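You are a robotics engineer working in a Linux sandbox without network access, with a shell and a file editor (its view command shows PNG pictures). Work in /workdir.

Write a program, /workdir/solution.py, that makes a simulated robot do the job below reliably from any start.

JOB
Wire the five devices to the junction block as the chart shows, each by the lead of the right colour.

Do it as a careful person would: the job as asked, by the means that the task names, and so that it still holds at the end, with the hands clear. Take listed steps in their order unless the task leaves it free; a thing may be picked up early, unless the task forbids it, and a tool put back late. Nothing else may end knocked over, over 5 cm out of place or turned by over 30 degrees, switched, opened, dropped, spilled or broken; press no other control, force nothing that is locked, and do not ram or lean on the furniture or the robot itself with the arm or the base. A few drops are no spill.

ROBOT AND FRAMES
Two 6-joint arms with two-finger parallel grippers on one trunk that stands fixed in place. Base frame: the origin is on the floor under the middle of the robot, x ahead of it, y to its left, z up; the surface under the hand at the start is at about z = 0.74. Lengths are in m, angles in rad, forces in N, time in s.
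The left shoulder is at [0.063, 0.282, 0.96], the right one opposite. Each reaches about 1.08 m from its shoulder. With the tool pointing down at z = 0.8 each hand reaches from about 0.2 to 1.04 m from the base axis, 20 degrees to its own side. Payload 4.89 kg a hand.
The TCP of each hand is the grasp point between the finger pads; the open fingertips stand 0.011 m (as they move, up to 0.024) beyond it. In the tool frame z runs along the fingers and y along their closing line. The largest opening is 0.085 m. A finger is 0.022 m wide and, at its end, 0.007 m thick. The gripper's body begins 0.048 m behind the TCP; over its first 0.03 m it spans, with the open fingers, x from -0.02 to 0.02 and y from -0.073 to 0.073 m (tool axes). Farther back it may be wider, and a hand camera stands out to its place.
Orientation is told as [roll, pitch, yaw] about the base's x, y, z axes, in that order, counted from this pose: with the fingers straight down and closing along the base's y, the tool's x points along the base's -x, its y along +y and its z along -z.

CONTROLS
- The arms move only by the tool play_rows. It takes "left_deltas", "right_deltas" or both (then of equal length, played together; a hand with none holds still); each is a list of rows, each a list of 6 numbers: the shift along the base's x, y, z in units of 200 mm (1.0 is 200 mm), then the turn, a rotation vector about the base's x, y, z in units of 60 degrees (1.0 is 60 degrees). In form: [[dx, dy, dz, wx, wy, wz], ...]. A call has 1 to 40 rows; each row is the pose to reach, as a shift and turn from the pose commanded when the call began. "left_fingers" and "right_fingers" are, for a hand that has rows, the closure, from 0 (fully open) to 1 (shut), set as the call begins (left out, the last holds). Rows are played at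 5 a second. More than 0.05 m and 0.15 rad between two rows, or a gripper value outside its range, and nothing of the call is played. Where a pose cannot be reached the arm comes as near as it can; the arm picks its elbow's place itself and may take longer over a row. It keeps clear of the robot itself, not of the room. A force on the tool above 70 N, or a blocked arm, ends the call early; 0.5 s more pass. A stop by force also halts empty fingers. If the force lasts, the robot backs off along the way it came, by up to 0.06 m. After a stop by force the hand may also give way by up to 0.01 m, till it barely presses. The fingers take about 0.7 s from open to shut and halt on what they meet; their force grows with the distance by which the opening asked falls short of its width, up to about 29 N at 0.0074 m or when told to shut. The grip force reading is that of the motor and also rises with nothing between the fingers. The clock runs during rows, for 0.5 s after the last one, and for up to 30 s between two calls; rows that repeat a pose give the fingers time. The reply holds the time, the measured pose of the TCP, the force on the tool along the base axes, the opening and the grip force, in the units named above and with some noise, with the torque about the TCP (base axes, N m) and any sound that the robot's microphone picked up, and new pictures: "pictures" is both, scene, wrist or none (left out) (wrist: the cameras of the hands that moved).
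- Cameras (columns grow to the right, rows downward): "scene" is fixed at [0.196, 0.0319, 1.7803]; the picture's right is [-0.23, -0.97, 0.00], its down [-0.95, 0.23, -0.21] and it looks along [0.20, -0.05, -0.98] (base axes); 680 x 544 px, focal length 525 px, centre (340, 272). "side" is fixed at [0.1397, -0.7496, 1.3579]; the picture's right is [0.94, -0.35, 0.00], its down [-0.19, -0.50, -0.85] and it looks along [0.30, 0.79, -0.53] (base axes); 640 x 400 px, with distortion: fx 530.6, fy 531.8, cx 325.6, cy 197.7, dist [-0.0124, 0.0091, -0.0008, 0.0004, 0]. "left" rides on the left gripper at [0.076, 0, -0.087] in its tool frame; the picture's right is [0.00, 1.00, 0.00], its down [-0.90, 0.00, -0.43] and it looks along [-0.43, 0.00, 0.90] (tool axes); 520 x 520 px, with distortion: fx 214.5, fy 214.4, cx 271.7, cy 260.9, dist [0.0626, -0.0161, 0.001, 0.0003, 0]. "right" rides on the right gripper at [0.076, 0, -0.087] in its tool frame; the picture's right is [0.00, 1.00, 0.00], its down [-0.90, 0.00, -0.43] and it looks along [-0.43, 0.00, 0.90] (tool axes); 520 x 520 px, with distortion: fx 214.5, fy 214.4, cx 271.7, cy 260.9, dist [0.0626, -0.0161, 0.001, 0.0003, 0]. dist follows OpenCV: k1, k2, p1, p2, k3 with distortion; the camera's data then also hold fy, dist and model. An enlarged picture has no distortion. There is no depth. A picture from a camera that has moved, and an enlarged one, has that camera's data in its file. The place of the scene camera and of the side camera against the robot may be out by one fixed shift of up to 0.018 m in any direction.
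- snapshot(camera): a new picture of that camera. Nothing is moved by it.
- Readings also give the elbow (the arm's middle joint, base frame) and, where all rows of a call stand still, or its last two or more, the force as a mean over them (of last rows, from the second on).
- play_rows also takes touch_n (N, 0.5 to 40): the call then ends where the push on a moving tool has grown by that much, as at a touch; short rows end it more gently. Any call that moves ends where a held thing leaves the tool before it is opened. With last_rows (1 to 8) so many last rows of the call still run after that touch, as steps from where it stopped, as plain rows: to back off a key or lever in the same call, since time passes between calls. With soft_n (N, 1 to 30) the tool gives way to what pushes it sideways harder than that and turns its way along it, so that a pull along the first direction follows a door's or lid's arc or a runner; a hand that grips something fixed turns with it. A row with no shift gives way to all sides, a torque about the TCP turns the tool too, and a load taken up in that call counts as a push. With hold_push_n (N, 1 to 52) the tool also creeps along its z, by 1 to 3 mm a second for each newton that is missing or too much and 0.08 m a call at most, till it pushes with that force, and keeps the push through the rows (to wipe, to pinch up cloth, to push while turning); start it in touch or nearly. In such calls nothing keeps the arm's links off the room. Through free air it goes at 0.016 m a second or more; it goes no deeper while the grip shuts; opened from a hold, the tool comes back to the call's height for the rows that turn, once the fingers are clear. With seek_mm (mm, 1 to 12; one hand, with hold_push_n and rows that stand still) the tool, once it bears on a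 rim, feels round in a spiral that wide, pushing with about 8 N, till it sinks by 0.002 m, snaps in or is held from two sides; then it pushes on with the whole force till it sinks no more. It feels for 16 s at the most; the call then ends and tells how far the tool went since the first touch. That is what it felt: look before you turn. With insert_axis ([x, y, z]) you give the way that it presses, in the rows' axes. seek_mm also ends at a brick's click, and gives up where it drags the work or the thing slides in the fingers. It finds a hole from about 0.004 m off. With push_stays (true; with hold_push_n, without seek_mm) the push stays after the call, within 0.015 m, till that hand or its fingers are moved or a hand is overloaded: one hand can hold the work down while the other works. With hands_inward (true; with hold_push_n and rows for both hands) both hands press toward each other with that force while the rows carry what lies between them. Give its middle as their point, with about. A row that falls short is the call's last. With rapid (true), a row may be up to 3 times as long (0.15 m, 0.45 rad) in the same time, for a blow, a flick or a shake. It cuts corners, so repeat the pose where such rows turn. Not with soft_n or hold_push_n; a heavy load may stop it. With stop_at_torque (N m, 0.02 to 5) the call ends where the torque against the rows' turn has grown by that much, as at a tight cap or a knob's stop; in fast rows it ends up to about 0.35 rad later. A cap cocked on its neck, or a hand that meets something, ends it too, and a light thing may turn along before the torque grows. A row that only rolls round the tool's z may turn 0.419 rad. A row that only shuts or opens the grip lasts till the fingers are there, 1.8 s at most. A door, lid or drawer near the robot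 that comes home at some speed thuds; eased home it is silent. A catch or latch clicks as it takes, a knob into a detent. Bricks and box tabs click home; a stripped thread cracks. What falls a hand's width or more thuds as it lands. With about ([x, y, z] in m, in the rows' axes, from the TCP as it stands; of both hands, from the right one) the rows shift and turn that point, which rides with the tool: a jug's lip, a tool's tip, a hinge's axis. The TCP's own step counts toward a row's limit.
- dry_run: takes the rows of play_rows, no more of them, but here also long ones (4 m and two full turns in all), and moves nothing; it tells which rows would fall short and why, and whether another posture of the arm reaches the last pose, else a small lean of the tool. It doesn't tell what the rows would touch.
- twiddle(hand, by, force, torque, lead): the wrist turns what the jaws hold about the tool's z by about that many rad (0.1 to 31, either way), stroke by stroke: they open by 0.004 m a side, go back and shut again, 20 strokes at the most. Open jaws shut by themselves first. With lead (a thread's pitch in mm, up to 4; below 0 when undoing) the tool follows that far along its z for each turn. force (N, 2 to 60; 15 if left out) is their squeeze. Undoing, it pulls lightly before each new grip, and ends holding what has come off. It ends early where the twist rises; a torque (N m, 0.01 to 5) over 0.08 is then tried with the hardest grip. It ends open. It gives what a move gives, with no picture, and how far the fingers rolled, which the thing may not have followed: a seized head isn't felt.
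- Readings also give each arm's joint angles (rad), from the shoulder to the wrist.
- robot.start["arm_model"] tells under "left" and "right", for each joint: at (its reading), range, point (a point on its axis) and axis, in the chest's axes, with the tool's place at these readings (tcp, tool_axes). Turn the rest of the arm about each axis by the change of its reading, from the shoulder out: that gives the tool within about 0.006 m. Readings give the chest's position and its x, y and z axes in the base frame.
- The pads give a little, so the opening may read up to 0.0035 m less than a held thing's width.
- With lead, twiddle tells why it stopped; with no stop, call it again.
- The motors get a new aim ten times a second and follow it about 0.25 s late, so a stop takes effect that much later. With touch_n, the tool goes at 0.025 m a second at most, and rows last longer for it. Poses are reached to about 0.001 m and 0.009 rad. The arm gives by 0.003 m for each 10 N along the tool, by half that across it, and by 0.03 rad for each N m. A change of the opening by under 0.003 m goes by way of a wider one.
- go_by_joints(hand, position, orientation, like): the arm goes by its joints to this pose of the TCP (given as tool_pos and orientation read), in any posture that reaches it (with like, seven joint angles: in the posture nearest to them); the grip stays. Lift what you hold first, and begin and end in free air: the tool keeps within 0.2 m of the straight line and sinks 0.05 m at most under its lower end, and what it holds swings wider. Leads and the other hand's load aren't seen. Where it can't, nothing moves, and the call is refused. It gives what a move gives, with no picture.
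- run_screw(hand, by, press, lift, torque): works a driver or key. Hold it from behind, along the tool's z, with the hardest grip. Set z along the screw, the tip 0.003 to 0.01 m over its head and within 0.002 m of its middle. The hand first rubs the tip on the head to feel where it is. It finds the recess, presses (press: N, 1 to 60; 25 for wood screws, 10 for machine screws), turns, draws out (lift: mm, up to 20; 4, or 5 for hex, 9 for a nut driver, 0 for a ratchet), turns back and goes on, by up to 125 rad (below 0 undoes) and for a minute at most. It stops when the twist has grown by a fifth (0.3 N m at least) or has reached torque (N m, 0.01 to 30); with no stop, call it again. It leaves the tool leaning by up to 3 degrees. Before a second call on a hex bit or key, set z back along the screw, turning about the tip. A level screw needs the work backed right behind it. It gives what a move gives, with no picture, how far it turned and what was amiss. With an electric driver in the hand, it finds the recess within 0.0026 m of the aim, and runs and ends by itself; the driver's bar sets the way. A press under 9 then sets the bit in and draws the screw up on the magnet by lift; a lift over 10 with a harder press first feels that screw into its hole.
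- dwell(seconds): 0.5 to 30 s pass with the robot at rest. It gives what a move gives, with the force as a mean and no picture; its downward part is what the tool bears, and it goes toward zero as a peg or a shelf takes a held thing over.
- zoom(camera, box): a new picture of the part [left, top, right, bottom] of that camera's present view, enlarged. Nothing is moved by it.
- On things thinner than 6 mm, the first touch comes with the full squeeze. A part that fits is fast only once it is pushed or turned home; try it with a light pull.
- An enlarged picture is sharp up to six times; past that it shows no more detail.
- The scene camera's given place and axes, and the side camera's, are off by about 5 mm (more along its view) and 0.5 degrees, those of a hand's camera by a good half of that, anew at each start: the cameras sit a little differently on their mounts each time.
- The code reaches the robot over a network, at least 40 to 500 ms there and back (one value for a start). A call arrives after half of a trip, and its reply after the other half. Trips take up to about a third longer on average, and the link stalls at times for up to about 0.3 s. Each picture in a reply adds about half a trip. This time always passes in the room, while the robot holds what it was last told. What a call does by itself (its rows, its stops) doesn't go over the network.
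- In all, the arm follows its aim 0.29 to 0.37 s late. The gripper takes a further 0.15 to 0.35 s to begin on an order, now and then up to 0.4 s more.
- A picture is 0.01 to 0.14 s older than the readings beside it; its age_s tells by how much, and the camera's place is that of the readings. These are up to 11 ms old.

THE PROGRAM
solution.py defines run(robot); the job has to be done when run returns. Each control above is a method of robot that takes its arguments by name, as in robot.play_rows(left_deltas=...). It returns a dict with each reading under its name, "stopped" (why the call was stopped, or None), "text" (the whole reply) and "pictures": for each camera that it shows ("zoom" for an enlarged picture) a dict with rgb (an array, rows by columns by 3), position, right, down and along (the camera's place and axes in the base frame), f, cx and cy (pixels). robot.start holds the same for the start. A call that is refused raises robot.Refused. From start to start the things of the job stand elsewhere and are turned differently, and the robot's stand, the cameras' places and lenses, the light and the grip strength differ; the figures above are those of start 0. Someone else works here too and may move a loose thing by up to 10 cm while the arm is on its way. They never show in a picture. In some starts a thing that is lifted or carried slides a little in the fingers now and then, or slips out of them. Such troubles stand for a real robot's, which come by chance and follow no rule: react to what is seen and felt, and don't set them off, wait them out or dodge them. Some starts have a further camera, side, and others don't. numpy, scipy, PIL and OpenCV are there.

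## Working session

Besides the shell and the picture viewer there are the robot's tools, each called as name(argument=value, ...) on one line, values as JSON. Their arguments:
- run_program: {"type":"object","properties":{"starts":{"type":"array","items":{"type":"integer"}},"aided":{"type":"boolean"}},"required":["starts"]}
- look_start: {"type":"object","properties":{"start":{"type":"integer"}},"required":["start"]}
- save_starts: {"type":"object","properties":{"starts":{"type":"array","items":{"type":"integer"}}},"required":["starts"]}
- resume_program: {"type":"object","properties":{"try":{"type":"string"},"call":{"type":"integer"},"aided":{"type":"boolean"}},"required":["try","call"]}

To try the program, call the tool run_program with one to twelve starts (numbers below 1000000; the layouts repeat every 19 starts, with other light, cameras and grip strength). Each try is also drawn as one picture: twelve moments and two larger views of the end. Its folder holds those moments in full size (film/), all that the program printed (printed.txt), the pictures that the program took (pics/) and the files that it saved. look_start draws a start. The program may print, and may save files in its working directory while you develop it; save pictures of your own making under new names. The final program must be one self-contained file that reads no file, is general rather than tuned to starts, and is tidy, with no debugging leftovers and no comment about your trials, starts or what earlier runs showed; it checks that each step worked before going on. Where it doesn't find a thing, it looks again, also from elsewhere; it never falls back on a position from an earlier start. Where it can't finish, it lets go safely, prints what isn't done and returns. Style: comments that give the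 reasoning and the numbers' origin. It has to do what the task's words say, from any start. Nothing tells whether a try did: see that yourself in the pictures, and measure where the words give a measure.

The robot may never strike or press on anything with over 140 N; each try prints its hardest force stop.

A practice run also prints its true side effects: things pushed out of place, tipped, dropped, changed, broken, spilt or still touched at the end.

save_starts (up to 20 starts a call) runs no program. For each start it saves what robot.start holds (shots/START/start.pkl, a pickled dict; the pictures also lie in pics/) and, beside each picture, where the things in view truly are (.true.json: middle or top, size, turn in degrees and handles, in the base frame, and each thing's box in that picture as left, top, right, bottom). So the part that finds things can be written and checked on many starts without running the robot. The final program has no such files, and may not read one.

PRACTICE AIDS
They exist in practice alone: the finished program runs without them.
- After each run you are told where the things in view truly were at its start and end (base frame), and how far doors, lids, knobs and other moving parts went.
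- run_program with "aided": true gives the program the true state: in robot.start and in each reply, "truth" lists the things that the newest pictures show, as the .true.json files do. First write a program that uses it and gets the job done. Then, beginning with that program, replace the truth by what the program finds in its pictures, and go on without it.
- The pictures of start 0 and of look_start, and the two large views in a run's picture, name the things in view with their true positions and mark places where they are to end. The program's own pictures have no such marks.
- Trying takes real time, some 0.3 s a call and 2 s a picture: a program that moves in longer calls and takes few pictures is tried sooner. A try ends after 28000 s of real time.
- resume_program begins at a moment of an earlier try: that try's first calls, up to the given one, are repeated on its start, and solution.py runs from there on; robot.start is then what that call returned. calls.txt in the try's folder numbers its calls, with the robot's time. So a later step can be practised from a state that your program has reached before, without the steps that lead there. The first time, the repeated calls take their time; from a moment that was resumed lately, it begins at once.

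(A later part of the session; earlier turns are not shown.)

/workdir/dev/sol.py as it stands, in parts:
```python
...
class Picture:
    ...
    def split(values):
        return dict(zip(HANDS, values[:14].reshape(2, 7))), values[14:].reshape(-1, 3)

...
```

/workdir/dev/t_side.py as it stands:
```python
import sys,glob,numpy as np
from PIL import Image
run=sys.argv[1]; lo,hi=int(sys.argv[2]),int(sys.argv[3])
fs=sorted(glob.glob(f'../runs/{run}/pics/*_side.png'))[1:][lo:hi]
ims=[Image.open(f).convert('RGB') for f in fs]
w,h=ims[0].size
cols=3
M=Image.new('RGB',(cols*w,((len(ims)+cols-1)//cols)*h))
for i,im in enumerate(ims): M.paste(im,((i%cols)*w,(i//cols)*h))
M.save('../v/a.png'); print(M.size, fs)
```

View /workdir/v/b.png

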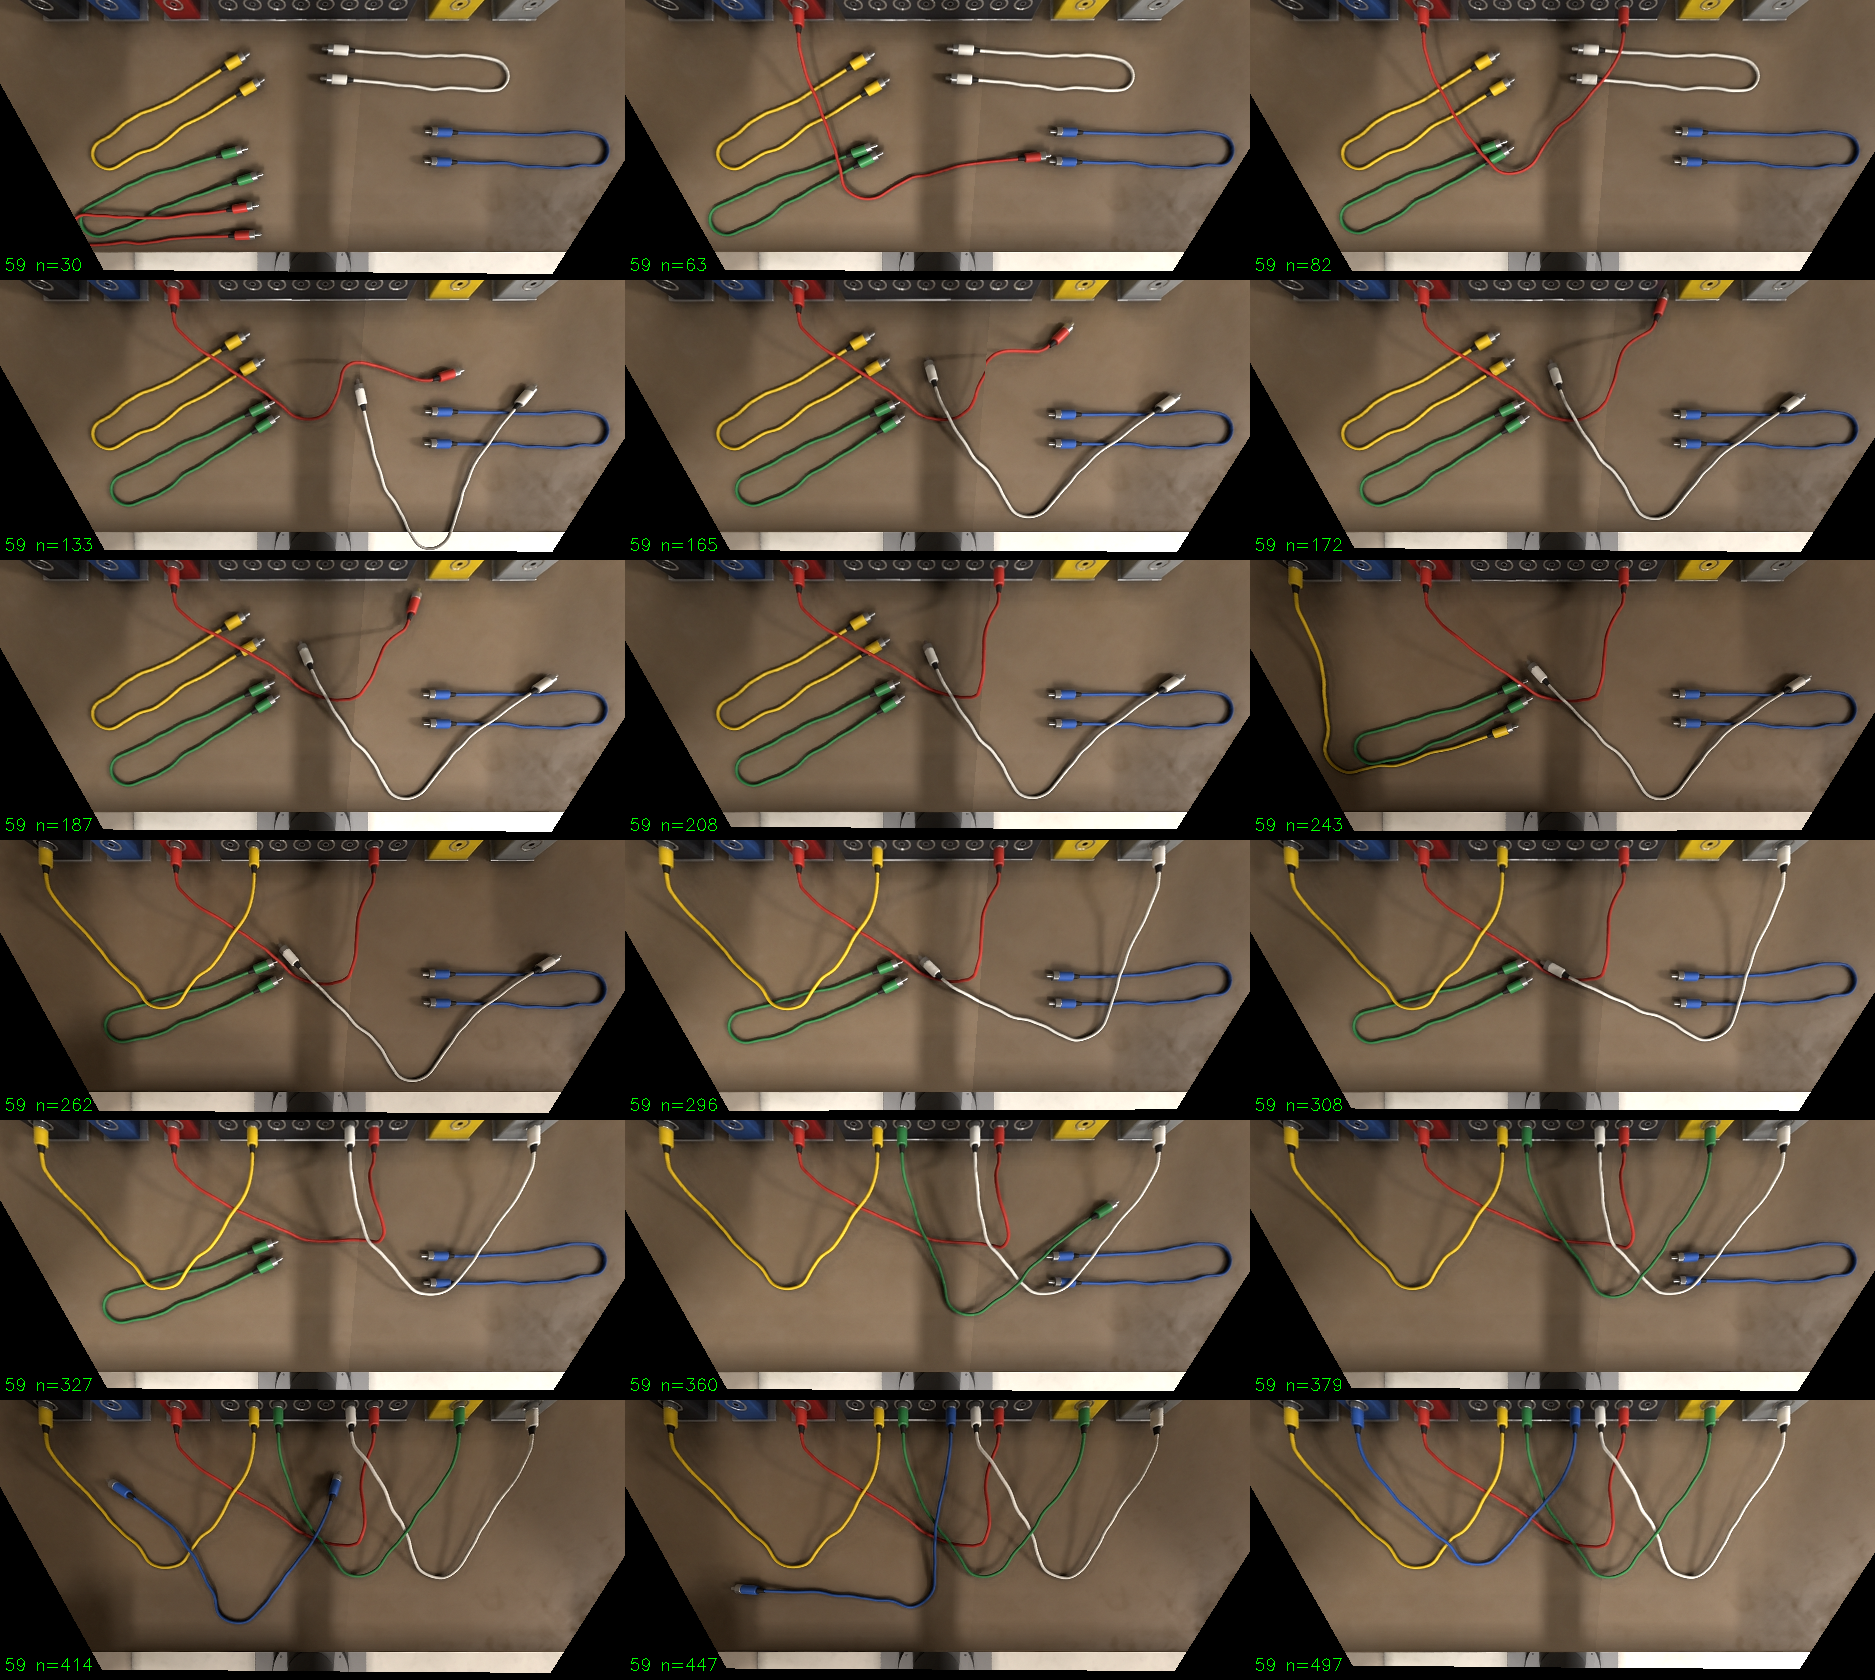

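View /workdir/v/a.png

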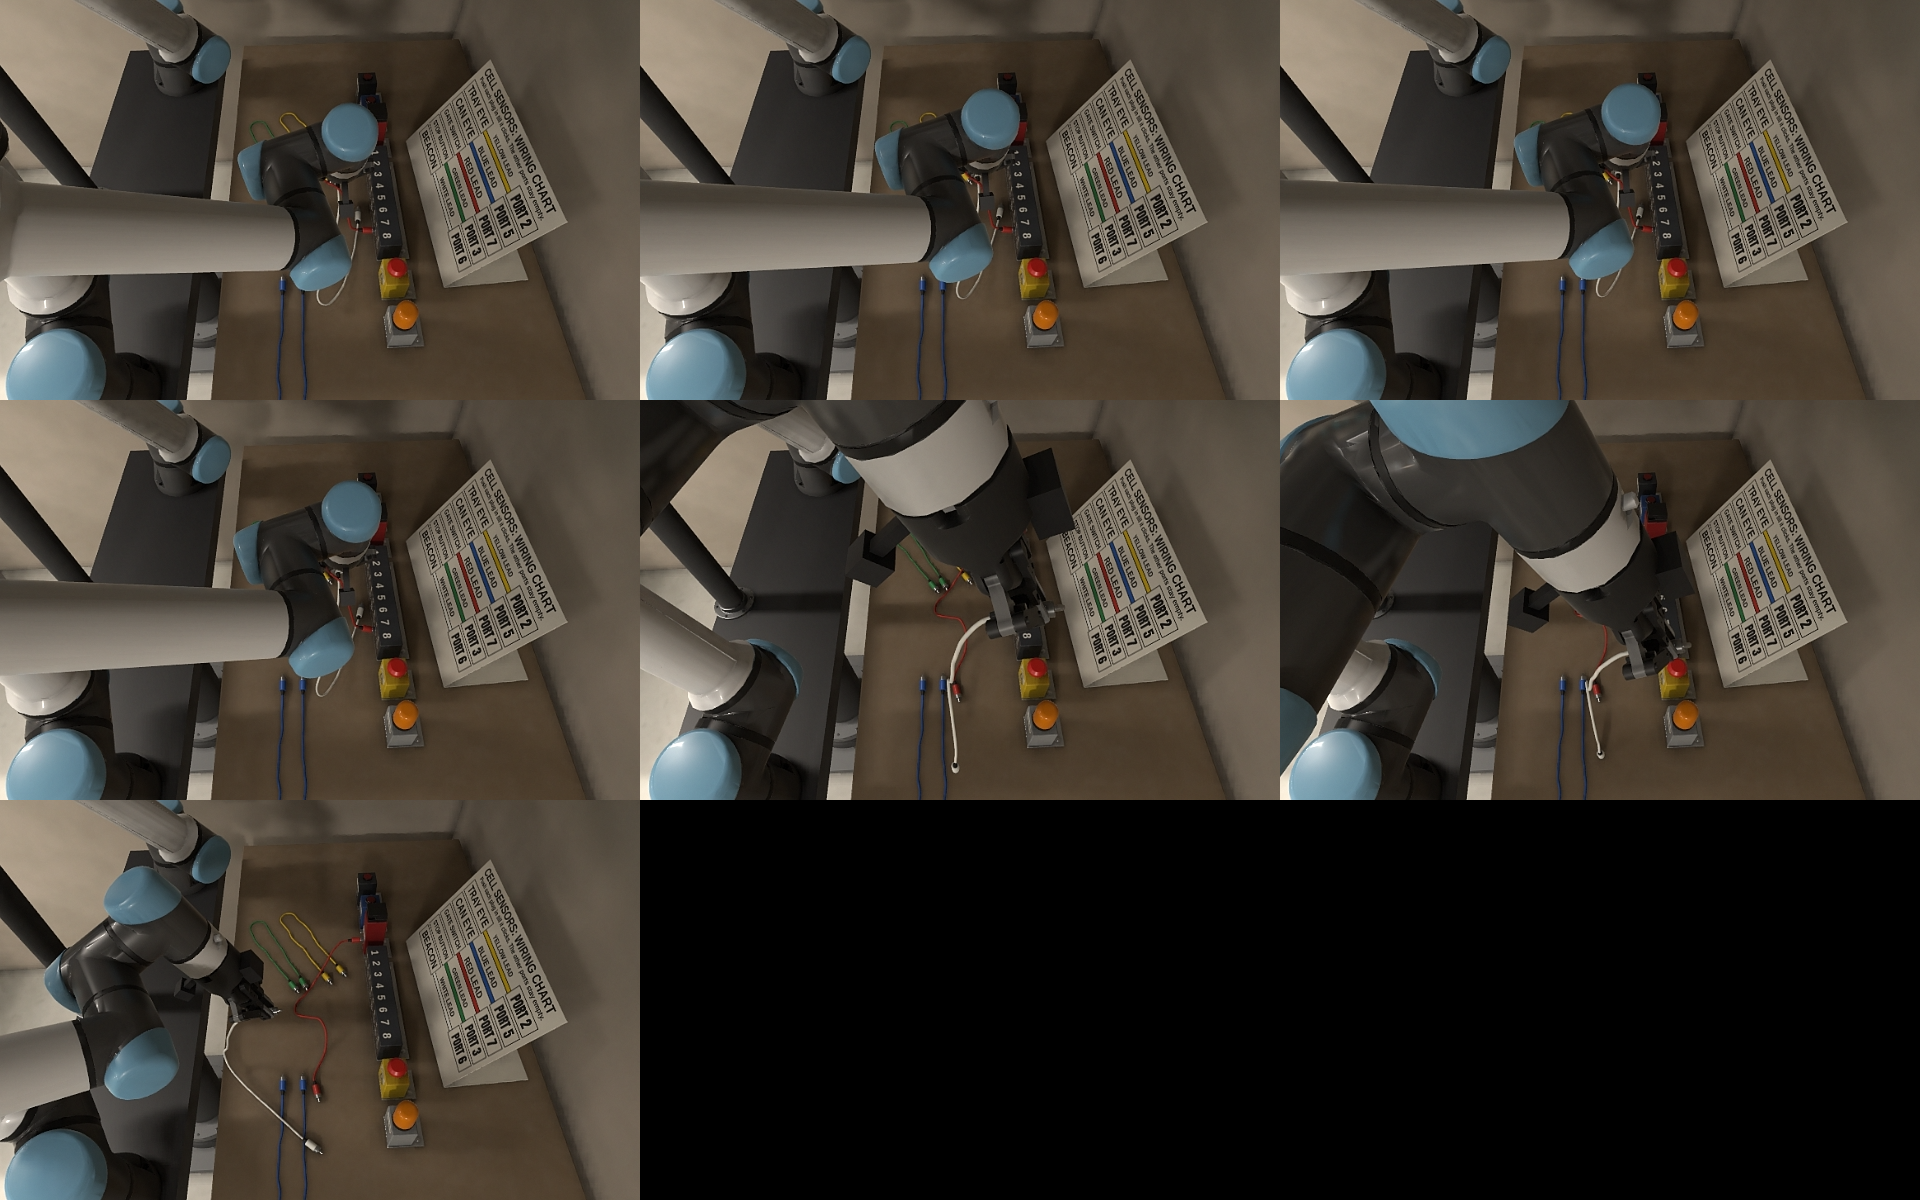

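```bash
cd /workdir/dev; python t_side.py 018_start58 21 28; python - <<'E'
from PIL import Image
im=Image.open('/workdir/v/a.png')
M=Image.new('RGB',(7*270,400))
for i in range(7):
    x,y=(i%3)*640,(i//3)*400
    M.paste(im.crop((x+130,y,x+400,y+400)),(i*270,0))
M.save('/workdir/v/a.png')
E
```

```text
(1920, 1200) ['../runs/018_start58/pics/234_side.png', '../runs/018_start58/pics/237_side.png', '../runs/018_start58/pics/239_side.png', '../runs/018_start58/pics/241_side.png', '../runs/018_start58/pics/243_side.png', '../runs/018_start58/pics/245_side.png', '../runs/018_start58/pics/247_side.png']
```

View /workdir/v/a.png

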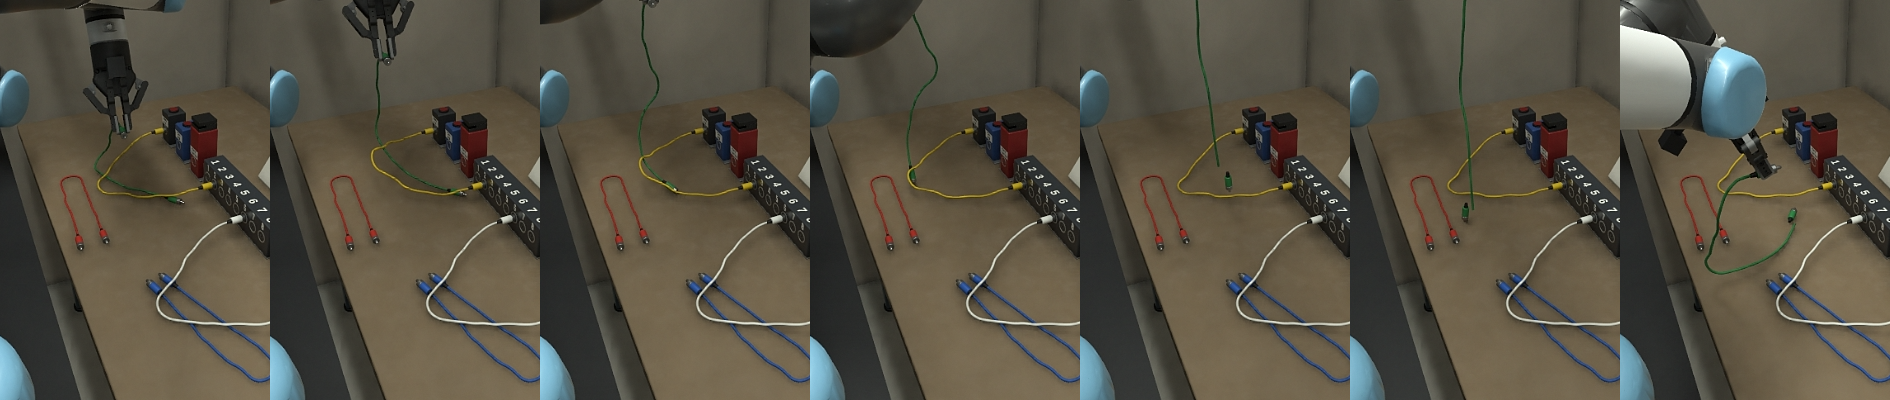

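```bash
cd /workdir/runs; grep -h "stopped" 01[4-8]_*/notes.txt | sed -E 's/^ *[0-9]+ +stopped [0-9]+ //; s/[0-9]+\.[0-9]+/N/g' | cut -c1-70 | sort | uniq -c | sort -rn | head; grep -H "lost" 01[2-8]_*/notes.txt | head -30; grep -H "thud" 01[2-8]_*/notes.txt | head -30; grep -h " held " 01[5-7]_*/notes.txt | awk '{print $(NF-1)}' | python -c "
import sys,numpy as np
v=np.array([float(x) for x in sys.stdin]);print(len(v),np.percentile(v,[0,2,5,25,50,75,95,98,100]))"
```

```text
     46 stopped in row 26 (right hand): the force on the tool changed by as mu
     39 stopped in row 26 (left hand): the force on the tool changed by as muc
     35 stopped in row 27 (left hand): the force on the tool changed by as muc
     34 stopped in row 27 (right hand): the force on the tool changed by as mu
     25 stopped in row 25 (right hand): the force on the tool changed by as mu
     23 stopped in row 25 (left hand): the force on the tool changed by as muc
     18 stopped in row 28 (left hand): the force on the tool changed by as muc
     18 stopped in row 14 (left hand): the force on the tool passed its limit 
     14 stopped in row 28 (right hand): the force on the tool changed by as mu
     12 stopped in row 14 (right hand): the force on the tool changed by as mu
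015_start42/notes.txt: 139       heard 140 thud
015_start51/notes.txt: 261       heard 262 thud, thud
018_start59/notes.txt:  99       heard 100 pop, thudTraceback (most recent call last):
  File "<string>", line 3, in <module>
    v=np.array([float(x) for x in sys.stdin]);print(len(v),np.percentile(v,[0,2,5,25,50,75,95,98,100]))
                ~~~~~^^^
ValueError: could not convert string to float: 'now\n'
```

```bash
cd /workdir/dev; cat rl.py; cat t_log.py; python t_log.py 018_start58 53 72 | cut -c1-220
```

```text
"""run log access"""
from geo import *
import sol,sys
sol.note=print
np.set_printoptions(precision=4,suppress=True,linewidth=200)
class Run:
    def __init__(s,name):
        s.dir=glob.glob(f'../runs/{name}')[0]
        d=pickle.load(open(s.dir+'/log.pkl','rb'));s.log=d['log'];s.mounts=d['mounts'];s.sockets=d['sockets']
        s.row=sol.Row(s.sockets,3) if s.sockets is not None else None
        fs=sorted(glob.glob(s.dir+'/pics/*zoom.png'),key=lambda f:int(f.split('/')[-1].split('_')[0]))
        z=[e for e in s.log if e[1]=='zoom']
        s.z=[dict(n=i+1,file=f,kw=e[2],r=e[3],size=e[2]['box'][2]-e[2]['box'][0]) for f,(i,e) in zip(fs,[(i,e) for i,e in enumerate(s.log) if e[1]=='zoom'])]
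    def pic(s,z): return sol.Picture(load(z['file']),s.mounts.get(z['kw']['camera'],np.zeros(7)))
    def overviews(s):
        o=[z for z in s.z[10:] if z['size']==280]
        return list(zip(o[::2],o[1::2]))
    def view(s,pair):
        m=s.row.point(-0.2,0,0)
        return sol.TableView([s.pic(z) for z in pair],s.row,m-[0.24,0.55,0],m+[0.24,0.55,0],0.001)
def plan(im): return np.ascontiguousarray(np.clip(im,0,255).astype(np.uint8).transpose(1,0,2)[::-1,::-1])
if __name__=='__main__':
    R=Run(sys.argv[1]);ims=[]
    ov=R.overviews();sel=[int(a) for a in sys.argv[2:]] or range(min(len(ov),15))
    for i in sel:
        pair=ov[i]
        m=R.row.point(-0.2,0,0)
        pts=sol.grid(m+[0.23,0.5,0.004],(0,-1,0),(-1,0,0),625,290,0.0016)
        im=np.zeros((290,625,3),np.uint8)
        for z in pair:
            p=R.pic(z);h=p.holds(pts,1);im[h]=np.clip(p.sample(pts)[h]*1.3,0,255)
        cv2.putText(im,f"{i} n={pair[0]['n']}",(4,280),0,0.55,(0,255,0),1);ims.append(im)
    mont(ims,3,'../v/a.png')
from rl import *
R=Run(sys.argv[1]);lo,hi=int(sys.argv[2]),int(sys.argv[3])
for n,nm,kw,r in R.log[lo-1:hi]:
    if nm=='play_rows':
        h='left' if 'left_deltas' in kw else 'right'
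        print(n,h[0],r[h+'_tool_pos'],np.round(r[h+'_orientation'],2),'F',r[h+'_wrist_force'],r[h+'_grip_width'],len(kw[h+'_deltas']),kw.get('touch_n',''),str(r.get('stopped') or '')[11:110],r.get('heard') or '',r['clock'], r[h+'_joint angles'] if len(sys.argv)>4 else '')
    else: print(n,nm,kw.get('box',''))
53 l [0.4391, 0.0758, 0.7666] [ 0.   -0.43 -1.59] F [0.0, -0.3, 2.8] 0.0136 6    127.0 
54 l [0.4392, 0.0761, 0.8268] [ 0.   -0.43 -1.59] F [0.3, -0.1, -1.4] 0.0136 4    128.5 
55 l [0.4386, 0.0769, 0.9388] [-0.   -0.42 -1.59] F [0.0, 1.0, 0.7] 0.0136 7 4   133.9 
56 snapshot 
57 l [0.4381, 0.0758, 1.0889] [-0.   -0.42 -1.59] F [-0.6, 0.8, -0.6] 0.0136 9 4   140.9 
58 snapshot 
59 l [0.4378, 0.0761, 1.1889] [-0.   -0.42 -1.59] F [0.7, -0.2, -0.8] 0.0136 6 4   146.0 
60 snapshot 
61 l [0.4388, 0.0761, 1.3087] [-0.   -0.42 -1.59] F [-0.3, 1.2, -0.3] 0.0136 7 4   151.8 
62 snapshot 
63 l [0.4799, 0.3696, 1.3313] [ 0.   -0.42 -0.  ] F [0.2, 0.3, 0.0] 0.0136 21    156.8 
64 snapshot 
65 l [0.4794, 0.3696, 1.2612] [ 0.   -0.42 -0.  ] F [0.0, 0.3, -0.5] 0.0136 6    158.9 
66 snapshot 
67 l [0.332, 0.1681, 1.011] [-0.   -0.42  0.  ] F [-0.1, -0.4, -1.1] 0.0136 25    164.7 
68 snapshot 
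69 l [0.4731, 0.0733, 0.8305] [ 0.   -0.42  0.  ] F [-0.5, 0.3, 0.1] 0.0136 11    167.7 
70 zoom [227, 248, 317, 338]
71 l [0.4531, 0.0735, 0.8606] [ 0.   -0.42  0.  ] F [-0.3, -0.2, -0.1] 0.0136 2    170.7 
72 l [0.4011, 0.0549, 0.809] [ 0.   -0.42  0.  ] F [0.9, -0.9, 0.1] 0.0136 4    172.2 
```

```bash
cd /workdir/runs; python - <<'E'
import glob,re,numpy as np
for f in sorted(glob.glob('01[578]_*/notes.txt')):
    out=[]
    for l in open(f):
        m=re.search(r'to (\d+) held \[(.*)\] (\S+) (\S+)',l)
        if m:
            v=[float(x) for x in m[2].split()]; p=float(m[3])
            out.append(f"{p:.2f}"+(f"({v[0]:.0f},{v[2]:.0f})" if np.linalg.norm(v)>3 else ""))
    print(f[:11],' '.join(out))
E
grep -h "stopped" 01[0-8]_*/notes.txt | grep -v "force on the tool" | cut -c1-150 | head
```

```text
015_start42 0.00 0.02 0.04 0.02 0.03 0.02
015_start43 0.03 0.04 0.02 0.03 0.01 0.03 0.00 -0.09 0.02 0.02
015_start45 0.02 0.02 0.01 0.01 0.01 0.00 0.03 0.01 0.03 0.03
015_start47 0.04 0.04 0.04 0.08 -0.01 0.04 0.03 0.06 0.02 0.00
015_start48 0.00 0.04 -0.01 0.04 0.01 0.01 0.06 0.00 0.07 0.02
015_start49 0.01 0.05 0.04 0.01 0.01 0.02 0.06 0.03
015_start50 
015_start51 0.05 0.04 0.05 0.04 0.01 0.01 0.02 0.01
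015_start52 -0.00 0.01 0.03 0.03 0.02 0.07 0.01 0.01 0.02 0.01
015_start53 0.05 0.01 0.09 0.04 0.01 0.00 -0.00 0.01 0.01 -0.06
015_start54 -0.00 0.01 0.06 0.05 0.04 0.01 0.00 0.01 0.04 0.01
015_start55 -0.03 -0.00 0.02 0.04 0.03 0.02 -0.00 0.02 -0.03 -0.01
017_start57 0.04 -0.01 0.07 0.01 0.01 0.03 0.01 0.03 0.01 0.05
017_start58 0.02 0.04 0.04 0.06 0.03 0.13 -0.00 0.05 -0.04 0.02
017_start59 0.01 0.01 -0.01 0.05 0.03 -0.14 -0.17 -0.49(-3,-3) 0.01 -0.00 0.01 -0.07
017_start60 0.01 0.01 0.01 0.01 0.03 0.02 0.03 -0.01 0.02 0.01
017_start61 -0.06 0.01 0.01 0.00 0.01 0.22 0.05 0.03 0.03 0.03
017_start63 0.01 0.04 0.02 -0.02 0.02 -0.05(4,3) -0.00 0.01 0.02 -0.01
017_start65 0.02 0.04 -0.00 0.01 0.02 -0.01 0.00 -0.02 0.04 0.02 0.01
017_start68 0.02 -0.11 0.10 0.01 0.04 0.05 0.28 0.03 0.01 -0.02 0.01
017_start69 0.02 -0.00 0.01 0.05 -0.00 0.01 0.04 0.04 0.02 0.01(3,3)
017_start70 0.01 0.00 0.03 0.01 0.03 0.01 -0.43 0.00 0.01 0.01
017_start72 0.02 0.02 0.02 0.02 0.01 0.03 0.02 0.04 0.01 0.11 -0.20(2,5)
017_start75 0.02 0.02 -0.00 0.02 0.02 0.03 0.02 0.04 -0.06 0.06
018_start58 0.11 -0.01 0.01 0.06 0.03 0.07 0.01 0.02 0.01 -0.01 0.11 -0.01 0.05
018_start59 0.03 0.01 0.15 0.16 -0.00 0.02 0.02 0.01 -0.12 0.02 -0.01 0.12 -0.11 0.01
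 283       stopped 284 stopped in row 5 (right hand): it sank and bears again, or is held from two sides; the com
  91       stopped 92 stopped in row 3 (left hand): the held thing left the tool; the commanded pose is now the 
 300       stopped 301 stopped in row 3 (left hand): the held thing left the tool; the commanded pose is now the 
 157       stopped 158 stopped in row 5 (left hand): it sank and bears again, or is held from two sides; the comm
 306       stopped 307 stopped in row 5 (left hand): it sank and bears again, or is held from two sides; the comm
```

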